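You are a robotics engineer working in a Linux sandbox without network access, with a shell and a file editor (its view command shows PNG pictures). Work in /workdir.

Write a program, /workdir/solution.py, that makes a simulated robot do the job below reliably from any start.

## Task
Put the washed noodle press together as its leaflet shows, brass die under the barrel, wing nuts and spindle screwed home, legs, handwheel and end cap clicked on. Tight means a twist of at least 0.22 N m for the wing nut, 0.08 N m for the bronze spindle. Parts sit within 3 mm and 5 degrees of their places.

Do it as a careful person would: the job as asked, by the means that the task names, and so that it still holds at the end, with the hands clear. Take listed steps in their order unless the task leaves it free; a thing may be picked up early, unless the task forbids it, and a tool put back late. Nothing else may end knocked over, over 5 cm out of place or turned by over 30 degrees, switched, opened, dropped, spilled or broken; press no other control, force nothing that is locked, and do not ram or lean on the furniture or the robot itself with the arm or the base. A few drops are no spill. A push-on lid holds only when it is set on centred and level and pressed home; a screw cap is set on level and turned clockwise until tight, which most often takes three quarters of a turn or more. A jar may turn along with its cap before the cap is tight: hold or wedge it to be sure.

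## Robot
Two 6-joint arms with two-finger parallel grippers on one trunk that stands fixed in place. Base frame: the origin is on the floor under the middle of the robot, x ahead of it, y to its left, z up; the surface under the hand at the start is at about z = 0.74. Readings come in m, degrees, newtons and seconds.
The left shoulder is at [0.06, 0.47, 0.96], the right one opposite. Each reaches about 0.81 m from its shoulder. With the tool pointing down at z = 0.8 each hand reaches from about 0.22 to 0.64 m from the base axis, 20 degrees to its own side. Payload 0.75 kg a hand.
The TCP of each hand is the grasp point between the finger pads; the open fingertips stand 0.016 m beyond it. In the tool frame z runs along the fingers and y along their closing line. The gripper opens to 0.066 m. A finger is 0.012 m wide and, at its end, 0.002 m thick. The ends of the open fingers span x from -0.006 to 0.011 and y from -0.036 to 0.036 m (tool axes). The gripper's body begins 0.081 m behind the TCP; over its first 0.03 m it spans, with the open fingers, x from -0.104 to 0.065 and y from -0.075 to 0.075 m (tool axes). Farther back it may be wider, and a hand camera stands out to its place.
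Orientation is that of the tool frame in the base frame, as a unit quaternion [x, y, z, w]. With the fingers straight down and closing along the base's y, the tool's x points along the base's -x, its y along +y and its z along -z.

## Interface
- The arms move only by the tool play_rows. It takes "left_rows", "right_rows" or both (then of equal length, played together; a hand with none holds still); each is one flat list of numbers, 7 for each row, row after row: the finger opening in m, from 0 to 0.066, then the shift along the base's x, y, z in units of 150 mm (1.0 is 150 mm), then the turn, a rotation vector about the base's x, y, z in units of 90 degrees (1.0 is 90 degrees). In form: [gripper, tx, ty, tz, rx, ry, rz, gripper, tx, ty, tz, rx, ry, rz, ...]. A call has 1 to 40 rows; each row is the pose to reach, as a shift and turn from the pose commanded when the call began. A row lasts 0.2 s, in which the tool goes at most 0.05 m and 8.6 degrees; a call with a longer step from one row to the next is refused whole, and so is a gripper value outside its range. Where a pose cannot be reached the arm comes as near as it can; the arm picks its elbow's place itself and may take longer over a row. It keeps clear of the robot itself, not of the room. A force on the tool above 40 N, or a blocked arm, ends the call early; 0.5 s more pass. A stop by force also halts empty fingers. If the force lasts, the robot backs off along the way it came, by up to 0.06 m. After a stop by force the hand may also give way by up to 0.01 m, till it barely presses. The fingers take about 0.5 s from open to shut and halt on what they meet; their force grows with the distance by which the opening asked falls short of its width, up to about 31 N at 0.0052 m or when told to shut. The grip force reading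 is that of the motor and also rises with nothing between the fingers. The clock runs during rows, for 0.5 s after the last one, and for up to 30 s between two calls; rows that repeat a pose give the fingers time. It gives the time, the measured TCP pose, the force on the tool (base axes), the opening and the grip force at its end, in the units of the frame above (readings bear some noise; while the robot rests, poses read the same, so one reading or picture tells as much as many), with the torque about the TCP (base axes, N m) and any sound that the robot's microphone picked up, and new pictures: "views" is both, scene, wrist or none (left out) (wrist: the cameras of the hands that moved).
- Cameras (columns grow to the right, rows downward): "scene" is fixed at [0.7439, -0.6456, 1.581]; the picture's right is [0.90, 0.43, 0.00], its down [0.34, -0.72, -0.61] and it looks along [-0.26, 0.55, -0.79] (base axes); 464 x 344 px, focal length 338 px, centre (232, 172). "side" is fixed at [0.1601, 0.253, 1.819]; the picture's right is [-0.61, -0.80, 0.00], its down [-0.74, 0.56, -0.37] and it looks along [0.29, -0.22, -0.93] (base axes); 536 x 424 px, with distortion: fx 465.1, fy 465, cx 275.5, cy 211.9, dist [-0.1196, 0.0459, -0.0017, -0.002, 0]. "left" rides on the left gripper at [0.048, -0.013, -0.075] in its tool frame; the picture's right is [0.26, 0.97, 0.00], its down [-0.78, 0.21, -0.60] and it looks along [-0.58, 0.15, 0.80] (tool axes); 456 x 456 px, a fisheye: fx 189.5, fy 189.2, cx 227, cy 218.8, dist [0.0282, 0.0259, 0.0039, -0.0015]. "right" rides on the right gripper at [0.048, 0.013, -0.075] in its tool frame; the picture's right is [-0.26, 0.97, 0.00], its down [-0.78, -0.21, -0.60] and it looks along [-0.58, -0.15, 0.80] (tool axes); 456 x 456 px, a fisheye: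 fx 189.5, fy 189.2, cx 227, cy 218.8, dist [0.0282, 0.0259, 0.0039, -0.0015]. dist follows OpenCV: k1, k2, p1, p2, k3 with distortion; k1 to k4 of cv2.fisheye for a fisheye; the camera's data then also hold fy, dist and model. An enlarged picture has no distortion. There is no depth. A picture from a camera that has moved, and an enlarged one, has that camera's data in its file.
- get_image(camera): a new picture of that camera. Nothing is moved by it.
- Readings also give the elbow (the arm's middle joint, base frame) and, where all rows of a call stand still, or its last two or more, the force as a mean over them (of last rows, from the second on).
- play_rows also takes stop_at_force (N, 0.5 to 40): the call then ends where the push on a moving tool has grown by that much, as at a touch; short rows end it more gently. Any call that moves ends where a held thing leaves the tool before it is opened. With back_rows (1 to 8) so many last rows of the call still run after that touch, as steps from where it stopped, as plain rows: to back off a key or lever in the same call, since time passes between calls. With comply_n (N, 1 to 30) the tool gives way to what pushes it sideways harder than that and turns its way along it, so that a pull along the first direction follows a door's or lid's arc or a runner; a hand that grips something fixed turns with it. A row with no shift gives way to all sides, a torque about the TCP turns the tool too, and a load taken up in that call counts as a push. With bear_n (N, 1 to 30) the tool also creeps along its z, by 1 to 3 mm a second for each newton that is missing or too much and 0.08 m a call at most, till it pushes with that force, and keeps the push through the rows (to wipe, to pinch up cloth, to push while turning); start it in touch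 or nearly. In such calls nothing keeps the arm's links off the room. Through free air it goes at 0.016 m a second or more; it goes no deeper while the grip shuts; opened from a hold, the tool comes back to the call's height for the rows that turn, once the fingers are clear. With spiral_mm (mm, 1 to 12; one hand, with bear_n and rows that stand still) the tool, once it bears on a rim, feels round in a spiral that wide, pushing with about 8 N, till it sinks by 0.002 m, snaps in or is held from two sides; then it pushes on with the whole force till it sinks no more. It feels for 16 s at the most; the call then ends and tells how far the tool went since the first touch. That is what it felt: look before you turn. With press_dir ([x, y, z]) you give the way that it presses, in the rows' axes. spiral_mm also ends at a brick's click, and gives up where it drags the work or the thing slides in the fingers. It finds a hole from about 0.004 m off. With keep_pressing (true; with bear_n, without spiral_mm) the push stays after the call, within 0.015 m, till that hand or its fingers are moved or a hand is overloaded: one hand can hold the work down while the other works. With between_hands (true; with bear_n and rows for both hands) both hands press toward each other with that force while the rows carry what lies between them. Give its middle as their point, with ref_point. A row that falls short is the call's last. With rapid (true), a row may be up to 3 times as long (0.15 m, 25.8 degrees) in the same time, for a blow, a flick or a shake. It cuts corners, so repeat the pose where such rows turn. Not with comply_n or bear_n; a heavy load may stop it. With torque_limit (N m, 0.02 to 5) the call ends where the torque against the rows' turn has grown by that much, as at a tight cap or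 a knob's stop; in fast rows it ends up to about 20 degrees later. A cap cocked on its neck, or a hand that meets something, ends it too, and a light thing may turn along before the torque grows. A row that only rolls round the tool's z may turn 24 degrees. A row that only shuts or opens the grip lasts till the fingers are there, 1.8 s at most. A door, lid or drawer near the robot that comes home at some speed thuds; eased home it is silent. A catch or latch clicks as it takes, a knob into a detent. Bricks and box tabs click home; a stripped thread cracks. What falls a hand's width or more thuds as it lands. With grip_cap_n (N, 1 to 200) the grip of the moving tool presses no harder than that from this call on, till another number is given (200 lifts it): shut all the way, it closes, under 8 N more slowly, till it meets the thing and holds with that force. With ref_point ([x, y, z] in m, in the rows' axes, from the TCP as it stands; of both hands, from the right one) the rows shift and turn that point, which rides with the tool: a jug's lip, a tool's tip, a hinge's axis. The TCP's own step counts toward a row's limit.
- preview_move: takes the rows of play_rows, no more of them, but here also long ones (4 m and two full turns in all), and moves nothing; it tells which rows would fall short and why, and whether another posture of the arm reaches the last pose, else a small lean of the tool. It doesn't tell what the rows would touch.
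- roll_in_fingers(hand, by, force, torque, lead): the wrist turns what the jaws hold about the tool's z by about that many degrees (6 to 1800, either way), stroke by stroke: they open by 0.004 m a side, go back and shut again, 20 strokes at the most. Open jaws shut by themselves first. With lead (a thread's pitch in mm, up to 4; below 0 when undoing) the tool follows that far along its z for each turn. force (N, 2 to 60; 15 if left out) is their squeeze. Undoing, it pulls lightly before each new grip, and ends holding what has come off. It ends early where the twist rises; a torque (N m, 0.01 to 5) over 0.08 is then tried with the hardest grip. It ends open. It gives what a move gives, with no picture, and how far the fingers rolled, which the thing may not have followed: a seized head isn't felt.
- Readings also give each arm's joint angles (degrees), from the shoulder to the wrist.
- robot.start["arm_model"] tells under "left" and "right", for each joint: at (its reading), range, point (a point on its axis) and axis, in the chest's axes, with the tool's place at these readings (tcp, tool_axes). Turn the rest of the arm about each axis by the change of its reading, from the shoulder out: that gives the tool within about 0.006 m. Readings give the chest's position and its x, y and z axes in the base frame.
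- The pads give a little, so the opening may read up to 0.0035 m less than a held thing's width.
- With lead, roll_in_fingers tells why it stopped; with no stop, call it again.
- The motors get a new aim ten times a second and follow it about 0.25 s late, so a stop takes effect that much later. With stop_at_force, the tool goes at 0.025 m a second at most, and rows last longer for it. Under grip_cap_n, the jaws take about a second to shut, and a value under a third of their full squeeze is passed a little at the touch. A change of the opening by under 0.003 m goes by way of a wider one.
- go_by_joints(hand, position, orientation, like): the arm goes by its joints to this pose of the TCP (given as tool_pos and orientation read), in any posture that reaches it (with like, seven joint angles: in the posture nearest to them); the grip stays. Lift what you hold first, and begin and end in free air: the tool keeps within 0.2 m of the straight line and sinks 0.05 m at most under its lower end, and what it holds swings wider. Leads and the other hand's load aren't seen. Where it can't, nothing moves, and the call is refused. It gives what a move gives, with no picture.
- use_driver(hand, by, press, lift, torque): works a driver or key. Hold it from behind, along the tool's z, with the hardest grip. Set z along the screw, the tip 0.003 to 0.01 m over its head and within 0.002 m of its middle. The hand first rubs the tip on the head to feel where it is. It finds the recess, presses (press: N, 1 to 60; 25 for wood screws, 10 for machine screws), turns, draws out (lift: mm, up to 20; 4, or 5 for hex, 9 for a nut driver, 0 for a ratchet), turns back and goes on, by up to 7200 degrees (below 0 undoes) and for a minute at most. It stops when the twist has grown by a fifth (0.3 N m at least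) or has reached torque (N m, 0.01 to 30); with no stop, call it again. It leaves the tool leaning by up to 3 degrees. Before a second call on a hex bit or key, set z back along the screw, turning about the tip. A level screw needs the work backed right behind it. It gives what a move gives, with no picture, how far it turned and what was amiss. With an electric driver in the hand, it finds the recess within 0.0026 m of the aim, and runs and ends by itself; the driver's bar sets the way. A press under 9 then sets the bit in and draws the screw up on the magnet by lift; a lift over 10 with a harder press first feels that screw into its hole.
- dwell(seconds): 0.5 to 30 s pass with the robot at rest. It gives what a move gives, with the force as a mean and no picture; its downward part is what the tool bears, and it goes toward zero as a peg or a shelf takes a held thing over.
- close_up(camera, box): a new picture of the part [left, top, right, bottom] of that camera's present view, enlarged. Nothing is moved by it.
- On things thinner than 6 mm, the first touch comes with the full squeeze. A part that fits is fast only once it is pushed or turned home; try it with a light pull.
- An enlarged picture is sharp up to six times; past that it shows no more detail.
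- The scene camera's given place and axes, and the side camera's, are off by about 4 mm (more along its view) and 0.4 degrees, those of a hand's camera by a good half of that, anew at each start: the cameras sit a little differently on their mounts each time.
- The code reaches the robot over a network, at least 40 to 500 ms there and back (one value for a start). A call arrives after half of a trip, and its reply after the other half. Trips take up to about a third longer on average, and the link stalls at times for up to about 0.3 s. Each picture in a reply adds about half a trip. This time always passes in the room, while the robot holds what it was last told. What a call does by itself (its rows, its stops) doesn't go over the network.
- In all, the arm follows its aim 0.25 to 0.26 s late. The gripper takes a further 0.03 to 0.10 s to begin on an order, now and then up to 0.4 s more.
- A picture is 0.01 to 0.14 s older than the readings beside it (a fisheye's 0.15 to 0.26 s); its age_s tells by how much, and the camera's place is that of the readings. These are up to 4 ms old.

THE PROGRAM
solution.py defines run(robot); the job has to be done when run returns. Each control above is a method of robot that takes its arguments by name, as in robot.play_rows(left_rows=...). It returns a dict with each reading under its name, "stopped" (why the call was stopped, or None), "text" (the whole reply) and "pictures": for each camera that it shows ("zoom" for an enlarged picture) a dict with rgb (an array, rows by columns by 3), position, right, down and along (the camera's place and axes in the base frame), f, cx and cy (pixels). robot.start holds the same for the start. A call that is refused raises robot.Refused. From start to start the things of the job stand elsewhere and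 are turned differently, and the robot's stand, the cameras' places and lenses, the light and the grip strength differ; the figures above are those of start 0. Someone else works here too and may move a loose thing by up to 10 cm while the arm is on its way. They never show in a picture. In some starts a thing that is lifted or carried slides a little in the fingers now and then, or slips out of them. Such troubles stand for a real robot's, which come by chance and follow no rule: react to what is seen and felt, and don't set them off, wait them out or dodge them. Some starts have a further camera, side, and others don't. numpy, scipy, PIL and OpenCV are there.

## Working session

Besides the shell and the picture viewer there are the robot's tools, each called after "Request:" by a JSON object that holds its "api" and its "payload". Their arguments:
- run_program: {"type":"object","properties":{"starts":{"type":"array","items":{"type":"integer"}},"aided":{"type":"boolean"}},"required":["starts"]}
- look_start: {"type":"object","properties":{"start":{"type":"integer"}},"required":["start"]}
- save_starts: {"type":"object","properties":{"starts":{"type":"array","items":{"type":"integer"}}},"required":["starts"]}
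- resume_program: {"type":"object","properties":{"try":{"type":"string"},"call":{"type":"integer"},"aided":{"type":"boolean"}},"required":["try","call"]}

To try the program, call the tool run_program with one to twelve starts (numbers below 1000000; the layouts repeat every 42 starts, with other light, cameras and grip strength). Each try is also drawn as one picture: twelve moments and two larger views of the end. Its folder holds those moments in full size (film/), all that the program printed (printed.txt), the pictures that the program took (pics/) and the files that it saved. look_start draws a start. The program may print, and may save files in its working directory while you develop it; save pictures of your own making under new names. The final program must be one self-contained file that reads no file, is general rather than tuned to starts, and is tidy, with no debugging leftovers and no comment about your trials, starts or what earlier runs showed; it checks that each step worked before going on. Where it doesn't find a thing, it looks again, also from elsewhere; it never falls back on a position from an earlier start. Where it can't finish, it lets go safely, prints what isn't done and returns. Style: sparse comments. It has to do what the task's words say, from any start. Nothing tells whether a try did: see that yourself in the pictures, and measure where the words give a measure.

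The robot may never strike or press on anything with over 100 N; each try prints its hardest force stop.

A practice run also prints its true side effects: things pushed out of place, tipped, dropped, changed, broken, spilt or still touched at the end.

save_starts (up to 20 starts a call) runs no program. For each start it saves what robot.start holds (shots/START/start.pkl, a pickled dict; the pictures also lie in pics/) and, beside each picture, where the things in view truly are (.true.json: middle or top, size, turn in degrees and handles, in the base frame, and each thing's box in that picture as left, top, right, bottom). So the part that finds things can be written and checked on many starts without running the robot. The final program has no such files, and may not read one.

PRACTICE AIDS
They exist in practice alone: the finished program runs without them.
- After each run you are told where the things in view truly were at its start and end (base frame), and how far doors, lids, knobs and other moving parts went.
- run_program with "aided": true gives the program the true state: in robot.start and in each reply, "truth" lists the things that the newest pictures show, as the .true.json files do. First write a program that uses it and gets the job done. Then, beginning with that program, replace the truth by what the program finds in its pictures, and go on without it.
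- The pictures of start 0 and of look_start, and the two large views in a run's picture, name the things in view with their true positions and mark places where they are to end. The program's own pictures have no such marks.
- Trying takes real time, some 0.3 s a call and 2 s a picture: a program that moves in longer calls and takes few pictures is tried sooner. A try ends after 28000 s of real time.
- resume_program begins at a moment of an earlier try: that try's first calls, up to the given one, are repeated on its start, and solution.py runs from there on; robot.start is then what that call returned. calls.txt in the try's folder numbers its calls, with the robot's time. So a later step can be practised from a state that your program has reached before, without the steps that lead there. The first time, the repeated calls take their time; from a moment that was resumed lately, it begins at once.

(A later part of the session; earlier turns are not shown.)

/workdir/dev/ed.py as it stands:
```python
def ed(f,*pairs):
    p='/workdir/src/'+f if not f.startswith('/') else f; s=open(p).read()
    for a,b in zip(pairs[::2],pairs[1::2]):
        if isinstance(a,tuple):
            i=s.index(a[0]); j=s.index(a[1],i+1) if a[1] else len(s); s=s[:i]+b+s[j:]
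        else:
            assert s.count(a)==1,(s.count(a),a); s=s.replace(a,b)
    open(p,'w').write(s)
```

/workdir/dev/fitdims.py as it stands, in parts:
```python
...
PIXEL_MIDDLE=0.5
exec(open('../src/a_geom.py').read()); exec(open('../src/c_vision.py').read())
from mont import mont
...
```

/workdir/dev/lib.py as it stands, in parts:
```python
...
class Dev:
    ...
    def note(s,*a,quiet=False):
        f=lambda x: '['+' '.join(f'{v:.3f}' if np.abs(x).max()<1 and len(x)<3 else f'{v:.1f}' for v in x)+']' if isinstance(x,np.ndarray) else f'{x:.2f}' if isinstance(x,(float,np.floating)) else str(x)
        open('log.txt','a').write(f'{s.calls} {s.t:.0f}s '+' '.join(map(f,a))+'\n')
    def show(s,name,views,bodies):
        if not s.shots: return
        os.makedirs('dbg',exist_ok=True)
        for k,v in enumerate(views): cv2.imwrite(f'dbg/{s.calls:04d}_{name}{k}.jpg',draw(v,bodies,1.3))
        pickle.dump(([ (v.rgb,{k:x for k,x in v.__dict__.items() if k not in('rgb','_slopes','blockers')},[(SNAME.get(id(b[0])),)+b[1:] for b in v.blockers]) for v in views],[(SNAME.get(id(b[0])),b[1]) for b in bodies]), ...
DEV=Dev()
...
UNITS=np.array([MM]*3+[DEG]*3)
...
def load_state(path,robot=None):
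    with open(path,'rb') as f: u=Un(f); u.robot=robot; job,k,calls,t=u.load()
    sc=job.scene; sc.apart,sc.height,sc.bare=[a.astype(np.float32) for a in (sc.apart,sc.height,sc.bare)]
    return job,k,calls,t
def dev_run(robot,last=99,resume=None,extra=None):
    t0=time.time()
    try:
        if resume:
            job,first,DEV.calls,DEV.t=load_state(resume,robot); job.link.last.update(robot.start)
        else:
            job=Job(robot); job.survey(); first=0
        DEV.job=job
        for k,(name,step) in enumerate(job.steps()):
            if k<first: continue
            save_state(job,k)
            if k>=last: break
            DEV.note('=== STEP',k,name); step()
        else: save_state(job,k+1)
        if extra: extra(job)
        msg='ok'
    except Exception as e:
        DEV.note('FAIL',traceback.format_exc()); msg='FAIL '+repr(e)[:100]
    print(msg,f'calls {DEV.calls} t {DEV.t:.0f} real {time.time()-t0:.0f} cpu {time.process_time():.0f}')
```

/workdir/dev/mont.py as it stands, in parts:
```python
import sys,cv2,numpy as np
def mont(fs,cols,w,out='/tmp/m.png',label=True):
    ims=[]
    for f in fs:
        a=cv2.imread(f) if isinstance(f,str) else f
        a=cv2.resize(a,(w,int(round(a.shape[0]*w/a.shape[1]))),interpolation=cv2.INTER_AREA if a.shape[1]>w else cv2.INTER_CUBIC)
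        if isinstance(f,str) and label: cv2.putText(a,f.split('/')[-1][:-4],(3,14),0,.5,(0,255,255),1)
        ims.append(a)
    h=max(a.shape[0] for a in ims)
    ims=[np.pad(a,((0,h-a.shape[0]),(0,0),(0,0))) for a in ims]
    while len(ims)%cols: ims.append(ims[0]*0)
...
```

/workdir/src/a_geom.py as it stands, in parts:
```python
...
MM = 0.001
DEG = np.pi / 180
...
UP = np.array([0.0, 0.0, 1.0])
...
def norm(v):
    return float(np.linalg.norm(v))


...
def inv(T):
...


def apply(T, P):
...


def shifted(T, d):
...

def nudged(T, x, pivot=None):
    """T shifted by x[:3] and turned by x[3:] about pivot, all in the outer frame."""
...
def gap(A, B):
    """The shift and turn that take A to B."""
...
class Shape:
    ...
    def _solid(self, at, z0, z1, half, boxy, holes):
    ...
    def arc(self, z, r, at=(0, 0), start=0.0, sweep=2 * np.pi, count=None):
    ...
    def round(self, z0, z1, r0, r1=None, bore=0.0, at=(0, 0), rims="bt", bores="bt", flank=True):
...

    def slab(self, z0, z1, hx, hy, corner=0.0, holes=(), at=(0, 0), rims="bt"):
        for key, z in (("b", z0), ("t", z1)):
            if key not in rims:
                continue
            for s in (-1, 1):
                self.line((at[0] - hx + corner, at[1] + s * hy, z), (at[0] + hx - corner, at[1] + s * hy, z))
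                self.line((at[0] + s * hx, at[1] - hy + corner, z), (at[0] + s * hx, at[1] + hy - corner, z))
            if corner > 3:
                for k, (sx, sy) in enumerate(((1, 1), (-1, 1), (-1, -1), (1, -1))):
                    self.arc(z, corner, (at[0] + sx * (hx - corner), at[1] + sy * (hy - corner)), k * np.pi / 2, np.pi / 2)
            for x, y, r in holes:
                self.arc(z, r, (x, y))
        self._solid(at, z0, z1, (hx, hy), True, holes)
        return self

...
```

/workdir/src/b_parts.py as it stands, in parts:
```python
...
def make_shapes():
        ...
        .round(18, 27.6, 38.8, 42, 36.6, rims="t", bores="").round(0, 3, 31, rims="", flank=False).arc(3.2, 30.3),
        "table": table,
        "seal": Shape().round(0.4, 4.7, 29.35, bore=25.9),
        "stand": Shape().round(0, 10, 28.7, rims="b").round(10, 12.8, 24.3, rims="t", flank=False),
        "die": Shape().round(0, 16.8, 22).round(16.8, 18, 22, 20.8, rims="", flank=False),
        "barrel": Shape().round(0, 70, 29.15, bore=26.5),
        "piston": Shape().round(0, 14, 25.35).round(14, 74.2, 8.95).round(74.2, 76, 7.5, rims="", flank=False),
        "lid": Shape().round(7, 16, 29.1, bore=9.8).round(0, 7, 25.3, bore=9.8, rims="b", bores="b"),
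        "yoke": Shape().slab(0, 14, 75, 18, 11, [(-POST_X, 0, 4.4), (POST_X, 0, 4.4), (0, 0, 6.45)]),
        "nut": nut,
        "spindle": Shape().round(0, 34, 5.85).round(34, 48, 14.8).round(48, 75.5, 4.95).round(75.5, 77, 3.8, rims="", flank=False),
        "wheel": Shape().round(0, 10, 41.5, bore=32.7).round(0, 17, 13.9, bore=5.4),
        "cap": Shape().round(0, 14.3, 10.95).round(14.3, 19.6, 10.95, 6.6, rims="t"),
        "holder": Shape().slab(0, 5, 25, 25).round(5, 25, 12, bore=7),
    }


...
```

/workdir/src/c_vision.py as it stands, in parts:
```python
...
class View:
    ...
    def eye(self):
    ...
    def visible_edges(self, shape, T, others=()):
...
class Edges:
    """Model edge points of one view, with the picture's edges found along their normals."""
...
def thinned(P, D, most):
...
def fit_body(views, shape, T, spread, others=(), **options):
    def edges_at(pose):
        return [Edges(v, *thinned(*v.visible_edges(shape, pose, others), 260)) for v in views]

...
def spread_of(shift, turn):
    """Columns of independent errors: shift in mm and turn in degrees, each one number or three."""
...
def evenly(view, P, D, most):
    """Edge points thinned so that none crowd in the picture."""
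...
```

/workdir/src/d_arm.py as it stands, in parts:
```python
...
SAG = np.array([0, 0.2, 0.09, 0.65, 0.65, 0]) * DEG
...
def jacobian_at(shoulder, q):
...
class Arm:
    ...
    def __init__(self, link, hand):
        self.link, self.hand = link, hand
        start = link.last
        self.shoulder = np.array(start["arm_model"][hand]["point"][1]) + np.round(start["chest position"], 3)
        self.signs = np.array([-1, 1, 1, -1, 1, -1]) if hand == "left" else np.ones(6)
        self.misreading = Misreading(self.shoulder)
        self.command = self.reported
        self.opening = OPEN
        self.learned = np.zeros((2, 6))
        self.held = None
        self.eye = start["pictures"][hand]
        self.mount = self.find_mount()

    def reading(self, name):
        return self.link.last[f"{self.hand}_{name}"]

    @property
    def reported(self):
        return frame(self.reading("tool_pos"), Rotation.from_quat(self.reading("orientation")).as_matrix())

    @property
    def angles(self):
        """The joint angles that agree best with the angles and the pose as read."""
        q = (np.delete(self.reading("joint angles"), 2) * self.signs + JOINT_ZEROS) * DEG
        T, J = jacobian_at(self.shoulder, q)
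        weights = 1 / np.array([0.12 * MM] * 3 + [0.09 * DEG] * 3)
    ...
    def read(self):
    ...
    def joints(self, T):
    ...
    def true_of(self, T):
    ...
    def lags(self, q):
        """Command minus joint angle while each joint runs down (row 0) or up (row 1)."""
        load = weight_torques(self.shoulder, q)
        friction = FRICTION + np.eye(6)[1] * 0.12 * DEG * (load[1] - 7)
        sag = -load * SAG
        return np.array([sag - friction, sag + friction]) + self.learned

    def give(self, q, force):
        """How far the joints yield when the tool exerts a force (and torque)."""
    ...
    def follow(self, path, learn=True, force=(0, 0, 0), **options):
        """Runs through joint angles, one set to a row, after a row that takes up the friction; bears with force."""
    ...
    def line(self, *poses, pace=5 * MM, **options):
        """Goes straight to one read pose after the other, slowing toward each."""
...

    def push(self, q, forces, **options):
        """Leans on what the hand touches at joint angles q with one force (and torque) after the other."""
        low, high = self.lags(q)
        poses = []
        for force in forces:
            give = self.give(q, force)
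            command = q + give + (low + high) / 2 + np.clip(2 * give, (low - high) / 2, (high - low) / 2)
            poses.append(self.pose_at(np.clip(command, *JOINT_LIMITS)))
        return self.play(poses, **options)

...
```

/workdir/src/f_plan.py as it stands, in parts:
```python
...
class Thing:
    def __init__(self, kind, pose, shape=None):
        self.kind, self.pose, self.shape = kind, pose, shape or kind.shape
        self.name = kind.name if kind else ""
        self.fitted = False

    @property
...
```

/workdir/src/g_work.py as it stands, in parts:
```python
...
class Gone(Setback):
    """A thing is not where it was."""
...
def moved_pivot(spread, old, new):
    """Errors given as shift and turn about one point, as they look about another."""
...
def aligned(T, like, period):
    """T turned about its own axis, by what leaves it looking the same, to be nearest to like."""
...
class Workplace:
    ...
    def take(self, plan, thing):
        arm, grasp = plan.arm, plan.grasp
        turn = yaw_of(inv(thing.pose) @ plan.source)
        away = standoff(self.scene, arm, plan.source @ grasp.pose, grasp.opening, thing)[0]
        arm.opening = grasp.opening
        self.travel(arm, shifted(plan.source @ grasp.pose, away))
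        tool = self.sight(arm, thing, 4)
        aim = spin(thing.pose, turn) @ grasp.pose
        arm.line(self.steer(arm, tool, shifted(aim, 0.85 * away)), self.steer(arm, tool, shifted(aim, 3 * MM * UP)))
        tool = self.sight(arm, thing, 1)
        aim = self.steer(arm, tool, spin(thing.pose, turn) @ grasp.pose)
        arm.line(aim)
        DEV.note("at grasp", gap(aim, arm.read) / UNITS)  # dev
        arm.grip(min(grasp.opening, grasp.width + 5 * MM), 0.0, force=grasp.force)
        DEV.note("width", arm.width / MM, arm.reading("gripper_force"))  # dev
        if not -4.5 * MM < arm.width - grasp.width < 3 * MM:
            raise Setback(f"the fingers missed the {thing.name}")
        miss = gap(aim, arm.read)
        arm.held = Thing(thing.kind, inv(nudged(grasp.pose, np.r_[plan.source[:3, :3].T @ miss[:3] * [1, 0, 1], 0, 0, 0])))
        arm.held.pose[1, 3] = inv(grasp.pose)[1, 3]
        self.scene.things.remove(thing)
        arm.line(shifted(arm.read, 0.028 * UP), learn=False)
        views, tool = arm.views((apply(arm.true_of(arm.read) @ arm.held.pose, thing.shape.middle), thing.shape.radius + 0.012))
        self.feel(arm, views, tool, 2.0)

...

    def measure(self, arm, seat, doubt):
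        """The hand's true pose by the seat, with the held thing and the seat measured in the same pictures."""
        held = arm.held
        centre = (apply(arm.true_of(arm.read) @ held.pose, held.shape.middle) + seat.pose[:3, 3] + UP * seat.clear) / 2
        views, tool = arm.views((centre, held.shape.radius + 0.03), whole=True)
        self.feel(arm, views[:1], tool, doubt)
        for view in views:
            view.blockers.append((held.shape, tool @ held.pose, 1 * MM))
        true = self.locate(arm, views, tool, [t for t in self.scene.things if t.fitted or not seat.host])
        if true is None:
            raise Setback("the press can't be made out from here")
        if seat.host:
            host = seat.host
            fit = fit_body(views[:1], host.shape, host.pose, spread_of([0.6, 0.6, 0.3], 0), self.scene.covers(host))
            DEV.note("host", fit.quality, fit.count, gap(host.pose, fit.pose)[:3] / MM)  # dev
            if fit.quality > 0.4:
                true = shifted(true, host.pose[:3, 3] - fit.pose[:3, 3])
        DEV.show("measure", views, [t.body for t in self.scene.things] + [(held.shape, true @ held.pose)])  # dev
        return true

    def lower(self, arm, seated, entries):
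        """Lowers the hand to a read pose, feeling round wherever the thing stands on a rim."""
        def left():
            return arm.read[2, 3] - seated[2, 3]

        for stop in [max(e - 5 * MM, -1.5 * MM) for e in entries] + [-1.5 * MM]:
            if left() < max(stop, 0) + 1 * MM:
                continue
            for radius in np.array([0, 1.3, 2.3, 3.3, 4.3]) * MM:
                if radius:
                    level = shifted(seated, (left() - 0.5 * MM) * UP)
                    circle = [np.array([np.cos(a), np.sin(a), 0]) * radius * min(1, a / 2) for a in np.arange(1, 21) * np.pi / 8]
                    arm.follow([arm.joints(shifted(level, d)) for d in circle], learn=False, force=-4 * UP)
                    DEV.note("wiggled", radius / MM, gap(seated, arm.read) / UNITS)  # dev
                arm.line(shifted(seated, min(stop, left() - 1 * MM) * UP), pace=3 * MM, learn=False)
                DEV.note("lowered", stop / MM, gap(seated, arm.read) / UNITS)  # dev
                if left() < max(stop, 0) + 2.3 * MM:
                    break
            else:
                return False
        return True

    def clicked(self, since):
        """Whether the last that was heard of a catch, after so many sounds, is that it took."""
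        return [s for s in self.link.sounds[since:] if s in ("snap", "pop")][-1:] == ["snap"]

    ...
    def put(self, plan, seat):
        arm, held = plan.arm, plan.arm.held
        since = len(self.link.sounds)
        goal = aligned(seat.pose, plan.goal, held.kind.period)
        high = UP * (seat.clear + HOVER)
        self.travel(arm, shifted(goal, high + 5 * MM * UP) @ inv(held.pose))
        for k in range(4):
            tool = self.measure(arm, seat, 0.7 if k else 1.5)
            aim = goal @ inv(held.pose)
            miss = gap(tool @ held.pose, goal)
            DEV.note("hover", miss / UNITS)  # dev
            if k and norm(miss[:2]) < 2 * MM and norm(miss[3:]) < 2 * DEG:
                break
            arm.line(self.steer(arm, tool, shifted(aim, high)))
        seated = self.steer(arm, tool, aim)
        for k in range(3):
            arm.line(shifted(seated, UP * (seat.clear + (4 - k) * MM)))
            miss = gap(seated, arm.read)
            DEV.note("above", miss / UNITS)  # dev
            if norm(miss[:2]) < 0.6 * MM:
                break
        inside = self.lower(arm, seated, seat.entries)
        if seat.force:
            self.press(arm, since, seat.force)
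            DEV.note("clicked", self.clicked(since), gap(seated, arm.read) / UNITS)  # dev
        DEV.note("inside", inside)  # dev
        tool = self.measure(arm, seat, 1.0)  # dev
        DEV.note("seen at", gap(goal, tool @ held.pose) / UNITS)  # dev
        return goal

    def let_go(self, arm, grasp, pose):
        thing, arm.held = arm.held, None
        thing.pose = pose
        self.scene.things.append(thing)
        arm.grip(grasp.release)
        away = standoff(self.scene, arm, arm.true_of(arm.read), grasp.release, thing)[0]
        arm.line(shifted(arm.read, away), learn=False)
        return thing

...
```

```bash
cd /workdir/runs/015_start15/dbg; ls | tail -22; python3 /workdir/dev/mont.py 3 520 0426_feel0.jpg 0430_feel0.jpg 0434_measure0.jpg 0434_measure1.jpg 0452_measure1.jpg 0457_inspect0.jpg
```

```text
0393_measure0.jpg
0393_measure1.jpg
0397_feel0.jpg
0397_measure0.jpg
0397_measure1.jpg
0410_feel0.jpg
0410_measure0.jpg
0410_measure1.jpg
0415_inspect0.jpg
0418_sight0.jpg
0421_sight0.jpg
0426_feel0.jpg
0430_feel0.jpg
0430_measure0.jpg
0430_measure1.jpg
0434_feel0.jpg
0434_measure0.jpg
0434_measure1.jpg
0452_feel0.jpg
0452_measure0.jpg
0452_measure1.jpg
0457_inspect0.jpg
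```

View /tmp/m.png

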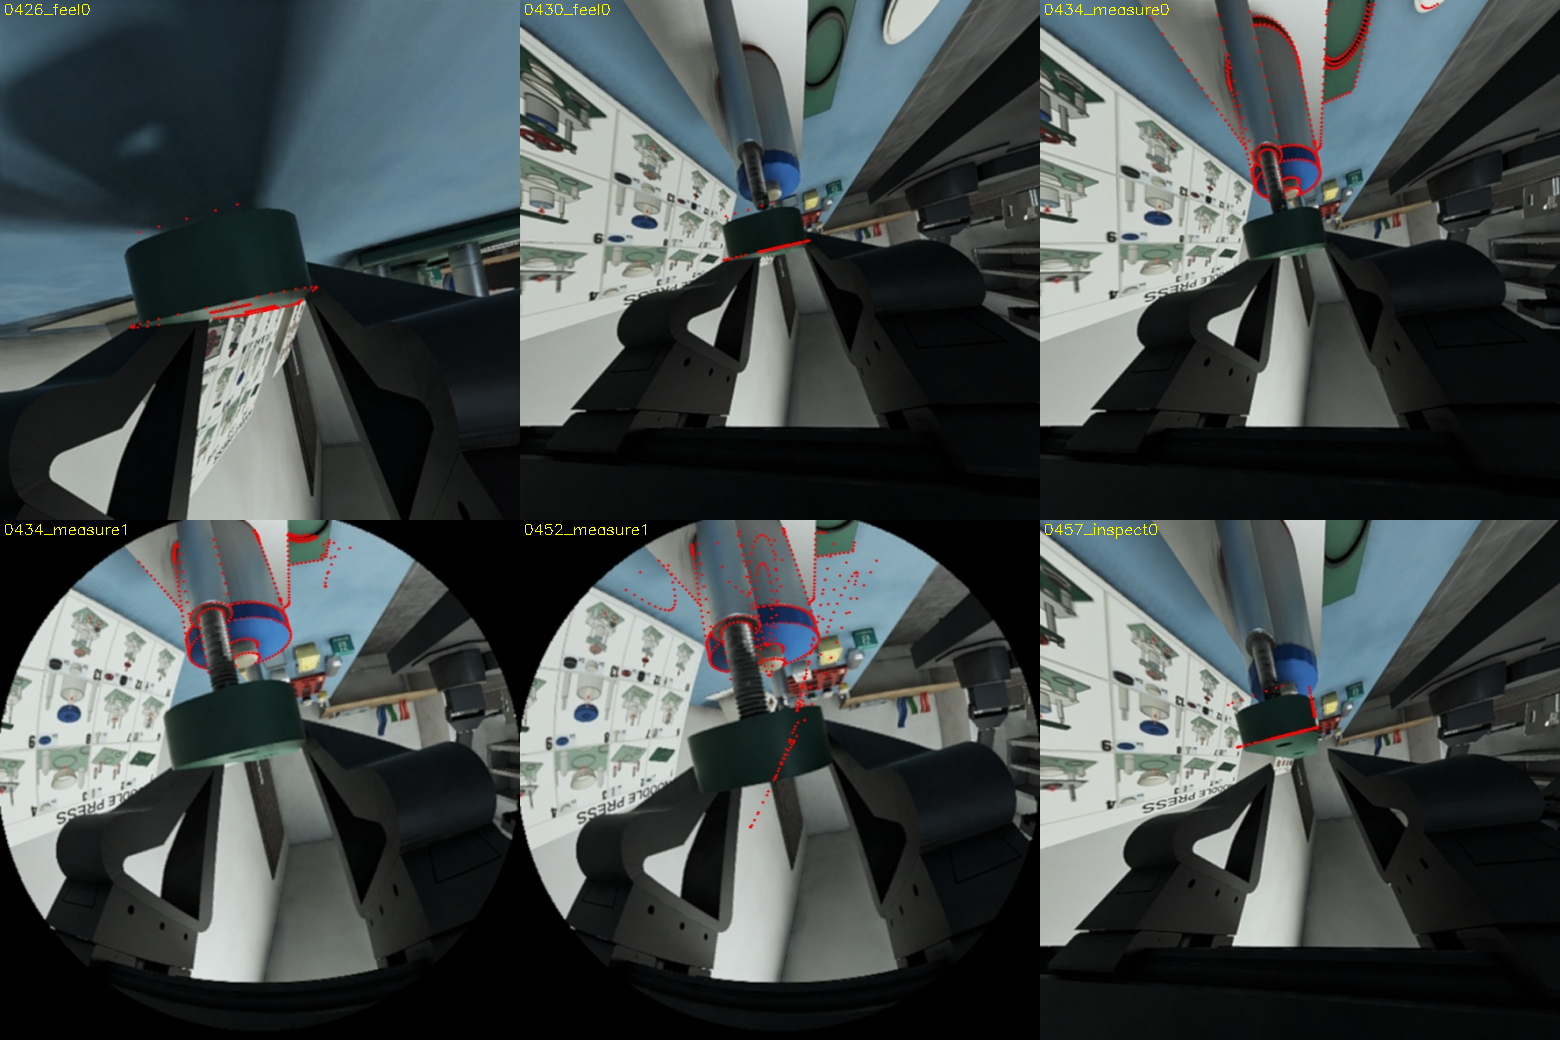

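```bash
cd /workdir/runs/; ls 014_start0/dbg | tail -4; python3 /workdir/dev/mont.py 3 520 015_start15/dbg/0418_sight0.jpg 015_start15/dbg/0421_sight0.jpg 014_start0/dbg/0425_sight0.jpg 015_start18/dbg/0080_feel0.jpg 015_start18/dbg/0084_feel0.jpg 015_start18/dbg/0088_feel0.jpg
```

```text
0419_inspect0.jpg
0422_sight0.jpg
0425_sight0.jpg
0430_feel0.jpg
```

View /tmp/m.png

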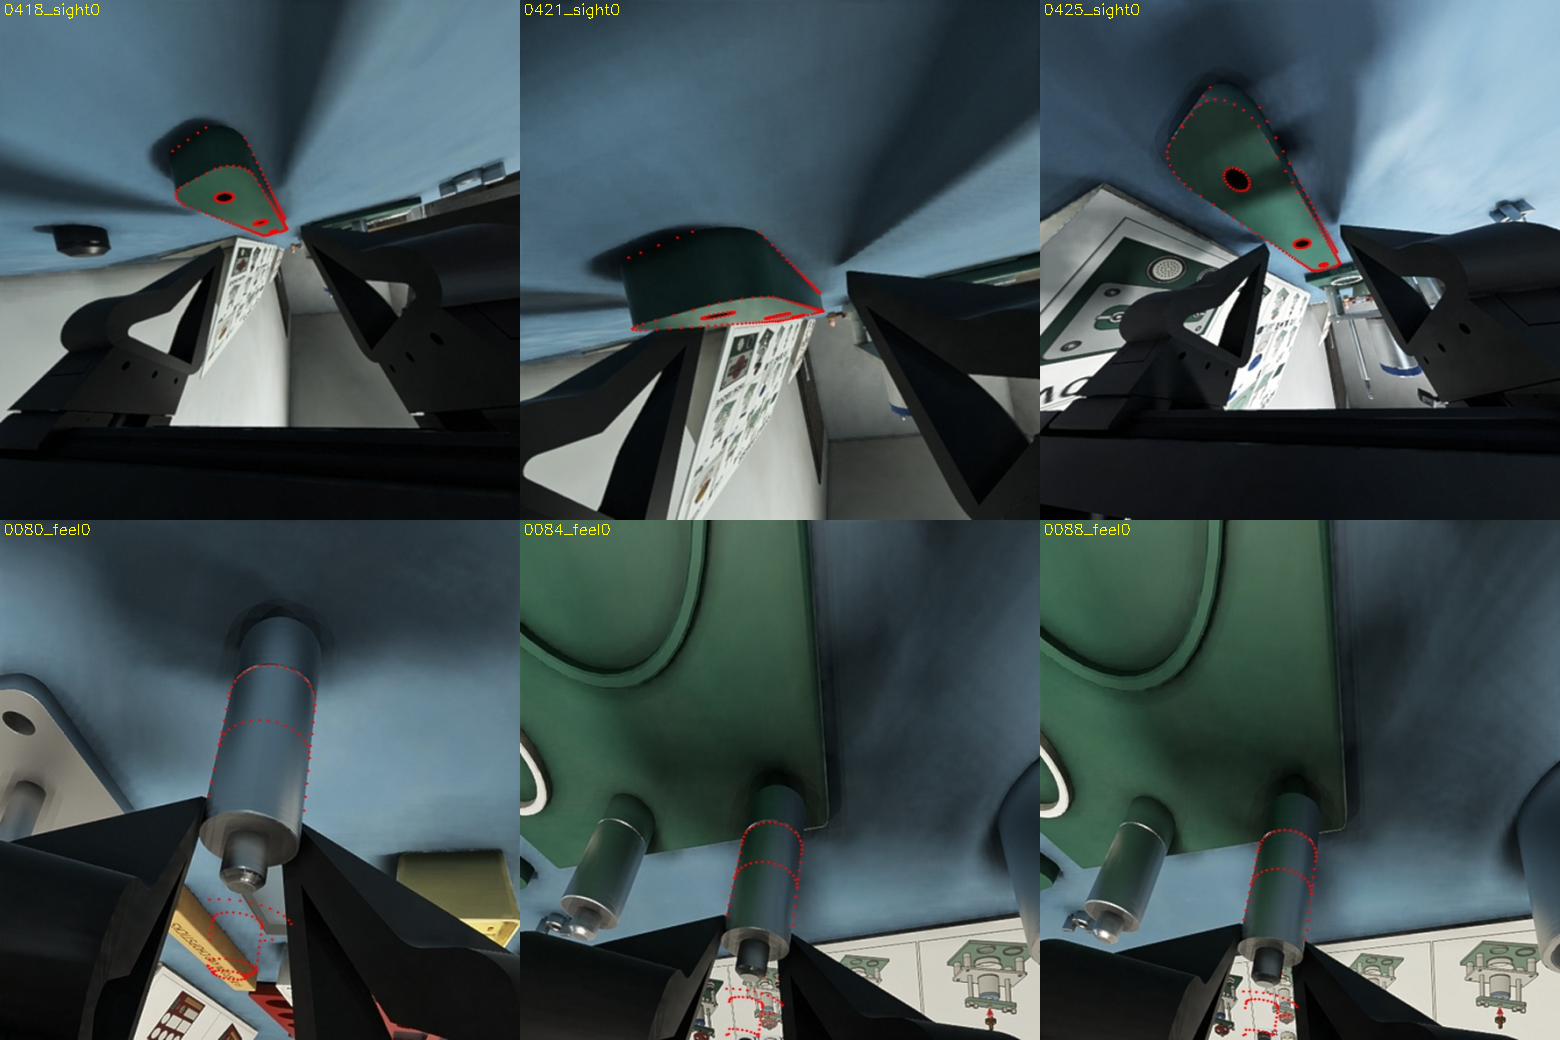

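```bash
cd /workdir/runs; for s in 0 15 3 17; do echo "-- $s"; grep -E "STEP|lowered|wiggled|seen at|inspect|clicked|feel" 015_start$s/log.txt | awk '/STEP/{printf "\n%s:",$6;next} /lowered/{gsub(/\[/,"");printf " L%s",$7;next} /wiggled/{printf " w";next} /feel/{printf " f%s",$4;next} /clicked/{printf " c%s",$4;next} /seen/{printf " seen%s,%s,%s",$5,$6,$7;next} /inspect/{printf " I%s %s,%s,%s",$5,$7,$8,$9}'; echo; done
```

```text
-- 0

leg: f0.61 f0.50 f0.53 L1.9 f0.53 seen[-0.4,-0.3,1.8 f0.68 f0.72 f0.73 L14.6 w L2.8 L1.4 cTrue f0.69 seen[-0.5,-0.5,-0.1 I0.71 [-0.0,-0.2,0.1
leg: f0.62 f0.66 f0.63 f0.64 L17.7 w L9.0 L1.5 cTrue f0.58 seen[0.4,-0.0,0.6 I0.56 [-0.2,1.0,0.9
leg: f0.65 f0.66 f0.67 L12.0 L1.7 cTrue f0.63 seen[-0.5,0.3,-0.2 I0.68 [-1.1,1.0,3.5
leg: f0.63 f0.69 f0.69 L12.1 L2.2 cTrue f0.68 seen[-0.8,0.7,0.8 I0.67 [-0.8,0.2,2.1
dish: f0.71 f0.77 f0.78 L0.7 f0.78 seen[0.9,-0.5,0.9 I0.71 [1.0,-0.5,0.3
table: f0.74 f0.69 f0.71 f0.70 f0.70 L0.8 cFalse f0.68 seen[-1.8,0.3,-0.2 I0.69 [-1.0,0.4,-0.3
seal: f0.76 f0.76 f0.79 f0.73 L6.3 L0.3 f0.70 seen[0.1,-0.2,0.3 I0.77 [-0.1,-0.0,0.2
brass:
:
-- 15

leg: f0.59 f0.57 f0.61 f0.57 L10.8 L1.1 cTrue f0.59 seen[-0.3,0.5,1.6 I0.57 [-0.2,0.5,2.6
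leg: f0.47 f0.61 f0.59 L12.6 L1.6 cTrue f0.52 seen[-0.7,0.2,0.7 I0.56 [-0.7,0.1,2.1
leg: f0.49 f0.52 f0.54 L9.2 L0.5 cTrue f0.55 seen[-0.6,0.1,0.3 I0.55 [-0.2,-0.3,0.2
leg: f0.45 f0.53 f0.55 L9.3 L0.6 cTrue f0.54 seen[-0.7,0.4,0.8 I0.54 [-0.2,0.1,1.4
dish: f0.70 f0.81 f0.81 L1.0 L0.7 f0.77 seen[0.9,-1.0,1.6 I0.72 [0.9,-1.0,1.2
table: f0.64 f0.60 f0.60 f0.63 L2.2 L-0.4 cFalse f0.58 seen[-0.1,1.3,0.0 I0.61 [-0.1,1.4,-0.3
seal: f0.64 f0.63 f0.61 L5.0 L-0.3 f0.68 seen[0.4,0.7,-1.4 I0.74 [0.5,0.4,-1.0
brass: f0.64 f0.65 f0.60 L3.9 L1.5 f0.73 seen[0.2,0.4,2.2 Idie 74,[0.3,0.8
barrel: f0.60 f0.62 f0.64 L-0.9 f0.62 seen[-0.2,1.1,-0.2 I0.70 [0.3,1.0,-1.0
piston: f0.64 f0.62 f0.60 f0.63 L56.8 w L56.9 w L56.8 w L52.0 L1.1 f0.50 seen[2.4,-0.3,1.9 I0.63 [2.3,-0.8,1.0
lid: f0.59 f0.66 f0.70 L17.7 L6.7 w L6.6 w L4.0 L1.3 f0.69 seen[0.5,-0.5,1.6 I0.75 [-0.0,-0.9,0.8
yoke: f0.64 f0.80 f0.81 L25.6 w L22.3 L21.5 w L21.4 w L21.0 w L20.8 w L20.6 f0.36 seen[2.2,3.8,21.8 I0.71 [-2.0,-1.4,8.7
-- 3

leg: f0.45 f0.57 f0.57 L1.0 f0.60 seen[-0.7,0.2,1.0 f0.73 f0.75 f0.77 L10.0 L1.3 cTrue f0.72 seen[-0.2,-0.5,0.4 I0.71 [-0.1,-0.3,1.1
leg: f0.65 f0.69 f0.69 L11.3 L0.7 cTrue f0.63 seen[-0.5,0.2,-0.2 I0.57 [-0.2,-0.1,0.0
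leg: f0.62 f0.62 f0.63 L11.2 L2.0 cTrue f0.64 seen[-1.0,0.5,0.4 I0.58 [-0.8,0.6,1.3
leg: f0.59 f0.66 f0.69 L14.2 w L4.7 L0.6 cTrue f0.66 seen[-0.2,0.3,0.1 I0.63 [-0.5,0.4,1.7
dish: f0.68 f0.62 f0.61 L0.9 f0.61 seen[0.1,-0.9,1.4 I0.73 [0.6,-0.4,0.8
table: f0.69 f0.70 f0.69 L0.5 cFalse f0.70 seen[-0.9,0.1,0.3 I0.71 [-1.3,0.6,0.2
seal: f0.78 f0.76 f0.75 L7.7 w L3.8 L3.6 w L3.8 w L3.5 w L3.6 w L3.8 f0.67 seen[-0.1,0.8,3.4 I0.83 [0.0,0.8,0.0
brass: f0.67 f0.72 f0.77 L6.0 L5.2 w L3.2 w L3.5
:
-- 17

leg: f0.63 f0.69 f0.66 L9.9 L0.9 cTrue f0.63 seen[-0.5,0.4,-0.1 I0.62 [-0.6,0.7,1.9
leg: f0.47 f0.53 f0.56 L1.1 f0.52 seen[-1.1,0.7,1.0 f0.71 f0.78 f0.76 f0.77 L9.8 L0.9 cTrue f0.75 seen[-0.1,0.2,-0.7 I0.67 [-0.2,0.1,0.1
leg: f0.50 f0.62 f0.61 L10.2 L0.2 cTrue f0.62 seen[-0.6,0.3,0.4 I0.59 [-0.6,0.4,2.1
leg: f0.58 f0.54 f0.52 L10.8 L1.5 cTrue f0.61 seen[-0.8,0.4,0.3 I0.46 [-0.8,0.7,0.9
dish: f0.67 f0.61 f0.67 L0.9 f0.69 seen[0.4,-1.0,1.4 I0.72 [0.8,-0.8,1.2
table: f0.66 f0.64 f0.64 f0.64 f0.63 L3.4 L3.0 w L3.2 w L3.3
:
```

```bash
cd /workdir/runs; for s in 0 15 3; do echo "-- $s"; grep -E "STEP|above|lowered|wiggled" 015_start$s/log.txt | grep -B2 -A1 wiggled | cut -c1-70 | head -42; done | paste - - | column -t -s$'\t' | head -50
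```

```text
bash: column: command not found
```

```bash
cd /workdir/runs; for s in 0 15; do echo "-- $s"; grep -E "above|lowered|wiggled" 015_start$s/log.txt | grep -B2 -A1 wiggled | cut -d' ' -f3-8 | head -28; done | paste - - 
```

```text
-- 0	above [0.1 -0.4 17.5 0.0 0.1
lowered 11.00 [0.8 0.8 14.6 0.3	wiggled 1.30 [-1.9 -1.3 6.3 -0.9
lowered 11.00 [-0.6 -0.6 2.8 -0.6	--
above [-0.4 0.2 17.9 0.1 0.2	lowered 11.00 [0.0 0.1 17.7 -0.0
wiggled 1.30 [0.2 0.9 17.0 0.1	lowered 11.00 [-0.4 1.7 9.0 0.4
-- 15	above [-0.0 -0.4 59.9 -0.0 0.1
lowered 52.00 [0.9 -1.5 56.8 -0.3	wiggled 1.30 [-0.8 0.7 57.2 -0.2
lowered 52.00 [0.1 -0.9 56.9 -0.3	wiggled 2.30 [-0.9 1.2 57.0 -0.4
lowered 52.00 [0.3 -1.0 56.8 -0.4	wiggled 3.30 [-0.0 2.2 53.7 -0.1
lowered 52.00 [0.8 1.2 52.0 -0.2	--
lowered 21.00 [1.2 -1.0 17.7 -0.3	lowered 2.00 [1.0 0.2 6.7 0.1
wiggled 1.30 [0.1 0.7 6.5 -0.5	lowered 2.00 [0.3 0.9 6.6 0.3
wiggled 2.30 [0.7 1.5 6.2 -0.2	lowered 2.00 [0.0 1.2 4.0 0.0
--	above [-0.3 -0.7 25.7 -0.6 -0.2
lowered 21.00 [0.5 0.2 25.6 0.0	wiggled 1.30 [-0.1 -0.2 23.0 -0.6
lowered 21.00 [0.3 0.2 22.3 -0.1	lowered -1.50 [1.9 2.0 21.5 2.1
wiggled 1.30 [0.1 0.4 22.4 -0.1	lowered -1.50 [1.1 2.1 21.4 2.0
wiggled 2.30 [-0.7 1.5 22.4 -0.3	lowered -1.50 [0.7 2.7 21.0 2.1
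wiggled 3.30 [1.9 2.0 22.0 -0.2	lowered -1.50 [2.7 2.3 20.8 2.1
wiggled 4.30 [2.4 2.3 21.5 -0.1	
```

```bash
cd /workdir/dev; cat > /tmp/e1.py <<'EOF'
from ed import ed
ed('a_geom.py',
 ('    def slab(self','    @property\n    def middle'),'''    def slab(self, z0, z1, hx, hy, corner=0.0, holes=(), at=(0, 0), rims="bt", spacing=5):
        corners = [(at[0] + sx * (hx - corner), at[1] + sy * (hy - corner)) for sx, sy in ((1, 1), (-1, 1), (-1, -1), (1, -1))]
        for key, z in (("b", z0), ("t", z1)):
            if key not in rims:
                continue
            for k, (x, y) in enumerate(corners):
                (u, v), out = corners[k - 1], corner * np.array([np.cos(k * np.pi / 2), np.sin(k * np.pi / 2), 0])
                self.line(out + (u, v, z), out + (x, y, z), max(3, int(np.hypot(x - u, y - v) / spacing)))
                if corner > 3:
                    self.arc(z, corner, (x, y), k * np.pi / 2, np.pi / 2, int(2 + 2.5 * corner / spacing))
            for x, y, r in holes:
                self.arc(z, r, (x, y))
        if corner > 10:
            for xy in corners:
                self.round(z0, z1, corner, at=xy, rims="")
                self.solids[-1] = self.solids[-1][:-1] + (np.array(holes) * MM,)
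            self._solid(at, z0, z1, (hx, hy - corner), True, holes)
            hx -= corner
        self._solid(at, z0, z1, (hx, hy), True, holes)
        return self

''')
ed('b_parts.py','(0, 0, 6.45)]),','(0, 0, 6.45)], spacing=2),')
ed('c_vision.py',
 'return [Edges(v, *thinned(*v.visible_edges(shape, pose, others), 260)) for v in views]','return [Edges(v, *evenly(v, *v.visible_edges(shape, pose, others), 260)) for v in views]')
ed('d_arm.py',
 '        self.held = None\n','        self.held, self.load = None, 0.0\n',
 '        sag = -load * SAG\n','        sag = self.give(q, self.load * UP) - load * SAG\n',
 '    def push(self','''    def lift(self, height):
        """Lifts what the fingers hold, and weighs it by how far the arm falls short."""
        aim = shifted(self.read, height * UP)
        self.line(aim, learn=False)
        q = self.angles
        sink = (jacobian_at(self.shoulder, q)[1] @ self.give(q, UP))[2]
        self.load = float(np.clip(self.load + (aim[2, 3] - self.read[2, 3]) / sink, 0, 8))

    def push(self''')
ed('g_work.py',
 ('        arm.line(shifted(arm.read, 0.028','    def measure'),'''        arm.lift(0.03)
        DEV.note("load", arm.load)  # dev
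        views, tool = arm.views((apply(arm.true_of(arm.read) @ arm.held.pose, thing.shape.middle), thing.shape.radius + 0.02))
        self.feel(arm, views, tool, 2.0)

    def feel(self, arm, views, tool, doubt):
        """Measures how the held thing lies in the hand; where it has slid, it is sought farther down."""
        held, covers = arm.held, self.scene.covers()
        turn = np.kron(np.eye(2), tool[:3, :3])

        def fit_from(T, doubt):
            spread = turn @ spread_of([doubt, 0.4 * doubt, doubt], [0.5 * doubt, 1.5 * doubt, 0.5 * doubt])
            spread = moved_pivot(spread, tool[:3, 3], apply(T, held.shape.middle))
            if held.kind.period:
                spread = np.c_[spread, np.r_[0, 0, 0, T[:3, 2]] * doubt * (0.7 if held.kind.large else 3) * DEG]
            return fit_body(views, held.shape, T, spread, covers, most=50)

        T = tool @ held.pose
        fit = fit_from(T, doubt)
        if fit.quality < max(0.52, held.quality - 0.12):
            slides = np.arange(0, min(held.shape.high[2], 0.036), 7 * MM)
            starts = [nudged(T, np.r_[-slide * T[:3, 2], pitch * DEG * tool[:3, 1]], tool[:3, 3]) for slide in slides for pitch in (0, -9, 9)]
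            other = max((fit_from(start, 2.5) for start in starts), key=lambda f: f.quality * min(f.count, 0.7 * fit.count + 1))
            DEV.note("sought", fit.quality, other.quality, other.count, gap(T, other.pose) / UNITS)  # dev
            fit = other if other.quality > fit.quality + 0.07 else fit
        pose = inv(tool) @ (fit.pose if held.kind.period else aligned(fit.pose, T, 0))
        DEV.note("feel", fit.quality, fit.count, gap(held.pose, pose) / UNITS)  # dev
        DEV.show("feel", views, [(held.shape, fit.pose)])  # dev
        if fit.quality < 0.38:
            raise Gone(f"the {held.name} is not in the hand as it should be")
        held.pose, held.quality = pose, fit.quality

''',
 ('    def lower(self','    def clicked'),'''    def seek(self, arm, over, widest):
        """Bears lightly on a rim and feels round the read pose over in a spiral; tells whether the held thing sank."""
        level = arm.read[2, 3]
        over = shifted(over, (level - over[2, 3] - 0.5 * MM) * UP)
        radii = np.sqrt(np.arange(0.6 ** 2, widest ** 2, 0.27))
        spiral = np.c_[np.cos(6 * radii), np.sin(6 * radii), 0 * radii] * radii[:, None] * MM
        for stretch in np.array_split(spiral, len(spiral) // 5 + 1):
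            arm.follow([arm.joints(shifted(over, d)) for d in stretch], learn=False, force=-4 * UP)
            DEV.note("seek", norm(stretch[-1]) / MM, gap(over, arm.read) / UNITS, arm.reading("ft_force"))  # dev
            if arm.read[2, 3] < level - 1.3 * MM:
                return True
        return False

    def rock(self, arm, angle):
        """Bears lightly and turns the held thing to and fro."""
        here, centre = arm.read, (arm.true_of(arm.read) @ arm.held.pose)[:3, 3]
        turns = angle * np.sin(np.arange(1, 13) * np.pi / 6)
        arm.follow([arm.joints(nudged(here, np.r_[-0.5 * MM * UP, a * UP], centre)) for a in turns], learn=False, force=-4 * UP)

    def lower(self, arm, seated, entries):
        """Lowers the hand to a read pose through openings at these heights; tells how far it stays above."""
        def sink(stop):
            arm.line(shifted(seated, stop * UP), pace=3 * MM, learn=False)
            DEV.note("lowered", stop / MM, gap(seated, arm.read) / UNITS)  # dev
            return arm.read[2, 3] - seated[2, 3]

        for entry in entries:
            stop = max(entry - 6 * MM, -1.5 * MM)
            left = sink(stop)
            if left > entry - min(2.5 * MM, 0.4 * entry):
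                if self.seek(arm, seated, 4.3 if entry > 6 * MM else 2.2):
                    seated = shifted(seated, (arm.read - seated)[:3, 3] * [1, 1, 0])
                elif entry > 6 * MM:
                    return left
            if arm.held.kind.large and entry > 0.015:
                for angle in (1, 2, 3):
                    left = sink(entry - 11 * MM)
                    if left > entry - 8 * MM:
                        self.rock(arm, angle * DEG)
                    else:
                        break
                else:
                    return left
        left = sink(-1.5 * MM)
        if left > 4.5 * MM:
            self.rock(arm, 1 * DEG)
            left = sink(-3 * MM)
        return left

''',
 '''        inside = self.lower(arm, seated, seat.entries)
''','''        inside = self.lower(arm, seated, seat.entries) / MM
''',
 '''        thing, arm.held = arm.held, None
''','''        thing, arm.held, arm.load = arm.held, None, 0.0
''')
ed('f_plan.py','        self.fitted = False\n','        self.fitted, self.quality = False, 0.0\n')
ed('/workdir/dev/lib.py','            job,first,DEV.calls,DEV.t=load_state(resume,robot); job.link.last.update(robot.start)\n','''            job,first,DEV.calls,DEV.t=load_state(resume,robot); job.link.last.update(robot.start)
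            for a in job.arms: a.__dict__.setdefault('load',0.)
            for t in job.scene.things: t.__dict__.setdefault('quality',0.)
''')
EOF
PYTHONPATH=. python3 /tmp/e1.py; cd /workdir; cat > solution.py <<'EOF'
import sys; sys.path.insert(0,'/workdir/dev')
from lib import *
def run(robot):
    dev_run(robot,last=12,resume='/workdir/runs/015_start15/state_11.pkl')
EOF
cd dev; OMP_NUM_THREADS=1 python3 s8.py 15; grep "STATE 11" ../runs/015_start15/log.txt; sed -n '413,417p' ../runs/015_start15/calls.txt | cut -c1-100
```

```text
15 (29s) [0.57, 0.73] -94 leg:l25/4 leg:l15/3 leg:l5/3 leg:r5/11>l10/2 dish:l20/4 table:l0/8 seal:l5/10 brass:l5/7 barre:l10/5 pisto:l50/9 lid:r55/14 yoke:r55/28 wing :l25/7 wing :l20/5 spind:r55/8 handw:r55/13 end c:r55/27 black:l35/10 white:l25/8
415 653s STATE 11 call 415
413 652.7 s dwell
414 652.8 s close_up
415 653.0 s get_image
416 668.7 s play_rows
417 669.9 s dwell
```

Request:
{"api": "resume_program", "payload": {"try": "015_start15", "call": 415}}

```text
start 15: the program ran to its end; ended at 713 s after 35 calls; force stops 0; side effects: none; picture: runs/016_start15/film.png
truly, at the start (base frame, m): green press base middle [0.469, 0.113, 0.756], turned -94.0 degrees; white catch dish middle [0.347, 0.425, 0.754], turned -103.0 degrees; press table middle [0.57, 0.36, 0.807], turned -91.0 degrees; brass die middle [0.292, 0.081, 0.749], turned -92.0 degrees; black die middle [0.327, -0.153, 0.749], turned -159.0 degrees; white die middle [0.303, -0.058, 0.749], turned 63.0 degrees; orange seal middle [0.32, 0.159, 0.752], turned -90.0 degrees; steel barrel middle [0.343, 0.296, 0.775], turned -106.0 degrees; cream piston middle [0.442, -0.154, 0.778], turned -88.0 degrees; blue barrel lid middle [0.502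, -0.069, 0.748], turned 13.0 degrees; green yoke middle [0.611, -0.132, 0.747], turned -87.0 degrees; steel leg middle [0.443, 0.438, 0.775], turned -57.0 degrees; steel leg middle [0.48, 0.313, 0.775], turned -88.0 degrees; steel leg middle [0.457, 0.374, 0.775], turned 135.0 degrees; steel leg middle [0.438, 0.323, 0.775], turned 37.0 degrees; wing nut middle [0.312, -0.286, 0.749], turned -117.0 degrees
truly, at the end (base frame, m): green press base middle [0.469, 0.113, 0.756], turned -94.0 degrees; white catch dish middle [0.501, 0.11, 0.77], turned 152.0 degrees; press table middle [0.499, 0.111, 0.883], turned -94.0 degrees; brass die middle [0.498, 0.111, 0.833], turned -86.0 degrees; black die middle [0.327, -0.153, 0.749], turned -159.0 degrees; white die middle [0.303, -0.058, 0.749], turned 63.0 degrees; orange seal middle [0.498, 0.111, 0.826], turned -84.0 degrees; steel barrel middle [0.498, 0.111, 0.864], turned -80.0 degrees; cream piston middle [0.498, 0.11, 0.88], turned -26.0 degrees; blue barrel lid middle [0.499, 0.11, 0.901], turned -1.0 degrees; green yoke middle [0.498, 0.111, 0.931], turned -94.0 degrees; steel leg middle [0.529, 0.028, 0.792], turned -3.0 degrees; steel leg middle [0.469, 0.193, 0.792], turned -82.0 degrees; steel leg middle [0.541, 0.188, 0.792], turned 121.0 degrees; steel leg middle [0.458, 0.033, 0.792], turned -28.0 degrees; wing nut middle [0.312, -0.286, 0.749], turned -117.0 degrees
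ok calls 450 t 713 real 58 cpu 12
```

```bash
cd /workdir/runs; cat 016_start15/log.txt; head -3 016_start15/calls.txt; tail -2 016_start15/calls.txt; ls 016_start15/dbg; cd 016_start15/dbg; python3 /workdir/dev/mont.py 3 450 $(ls *feel0* | head -2) $(ls *inspect0*)
```

```text
415 653s STATE 11 call 415
415 653s === STEP 11 yoke
415 653s PLAN yoke right 26.67 False tilt 55.00 [0.498 0.110]
418 670s sight yoke 0.74 143 0.80 [-2.1 -0.6 0.8 -0.2 0.3 0.0]
421 673s sight yoke 0.73 160 0.01 [0.2 0.2 0.4 -0.2 -0.1 -0.2]
422 675s at grasp [-0.6 0.5 -0.0 0.0 0.2 0.1]
423 676s width 35.70 32.60
424 679s load 3.21
426 680s feel 0.74 108 [-0.8 -0.1 2.2 -1.2 0.6 -0.8]
430 688s feel 0.74 69 [0.3 0.4 0.9 -0.5 0.5 -0.1]
430 688s locate 0.70 577 [0.5 -0.9 0.1 0.2 0.1 -0.0]
430 688s host 0.72 124 [-0.0 0.2 0.1]
430 688s hover [-1.7 0.6 -41.5 0.2 0.1 -0.4]
434 691s feel 0.76 67 [-0.4 0.1 -0.2 -0.1 -0.4 0.0]
434 691s locate 0.67 573 [0.1 -0.3 -0.1 0.0 0.0 -0.0]
434 691s host 0.67 122 [-0.0 0.2 0.2]
434 691s hover [-0.4 0.2 -36.1 -0.3 0.4 0.0]
435 694s above [-0.5 -0.4 29.7 -0.2 -0.0 -0.2]
436 694s above [0.3 1.1 29.6 0.0 -0.1 -0.0]
437 696s above [1.1 0.3 28.4 0.1 -0.2 -0.2]
438 697s lowered 20.00 [1.1 0.2 21.7 0.2 -0.3 -0.3]
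439 699s lowered 15.00 [1.1 0.2 18.5 0.1 -0.3 -0.1]
441 704s lowered 15.00 [-0.1 0.7 16.4 0.1 -0.0 -0.1]
442 706s lowered -1.50 [-0.1 0.1 -0.5 0.2 -0.0 -0.2]
442 706s inside -0.45
445 707s feel 0.75 96 [-0.3 0.1 -0.7 0.3 -0.2 0.1]
445 707s locate 0.68 414 [0.2 0.1 0.1 0.2 0.1 0.1]
445 707s host 0.68 92 [0.1 0.3 0.0]
445 707s seen at [-0.2 0.0 0.6 0.6 0.0 -0.4]
450 713s locate 0.69 364 [0.1 0.2 0.1 -0.0 0.0 0.0]
450 713s inspect yoke 0.79 117 [-0.2 0.7 -0.1 0.6 0.2 -0.2]
450 713s STATE 12 call 450
1 0.9 s go_by_joints
2 1.8 s go_by_joints
3 6.6 s play_rows
449 713.0 s close_up
450 713.2 s get_image
0418_sight0.jpg
0421_sight0.jpg
0426_feel0.jpg
0430_feel0.jpg
0430_measure0.jpg
0430_measure1.jpg
0434_feel0.jpg
0434_measure0.jpg
0434_measure1.jpg
0445_feel0.jpg
0445_measure0.jpg
0445_measure1.jpg
0450_inspect0.jpg
```

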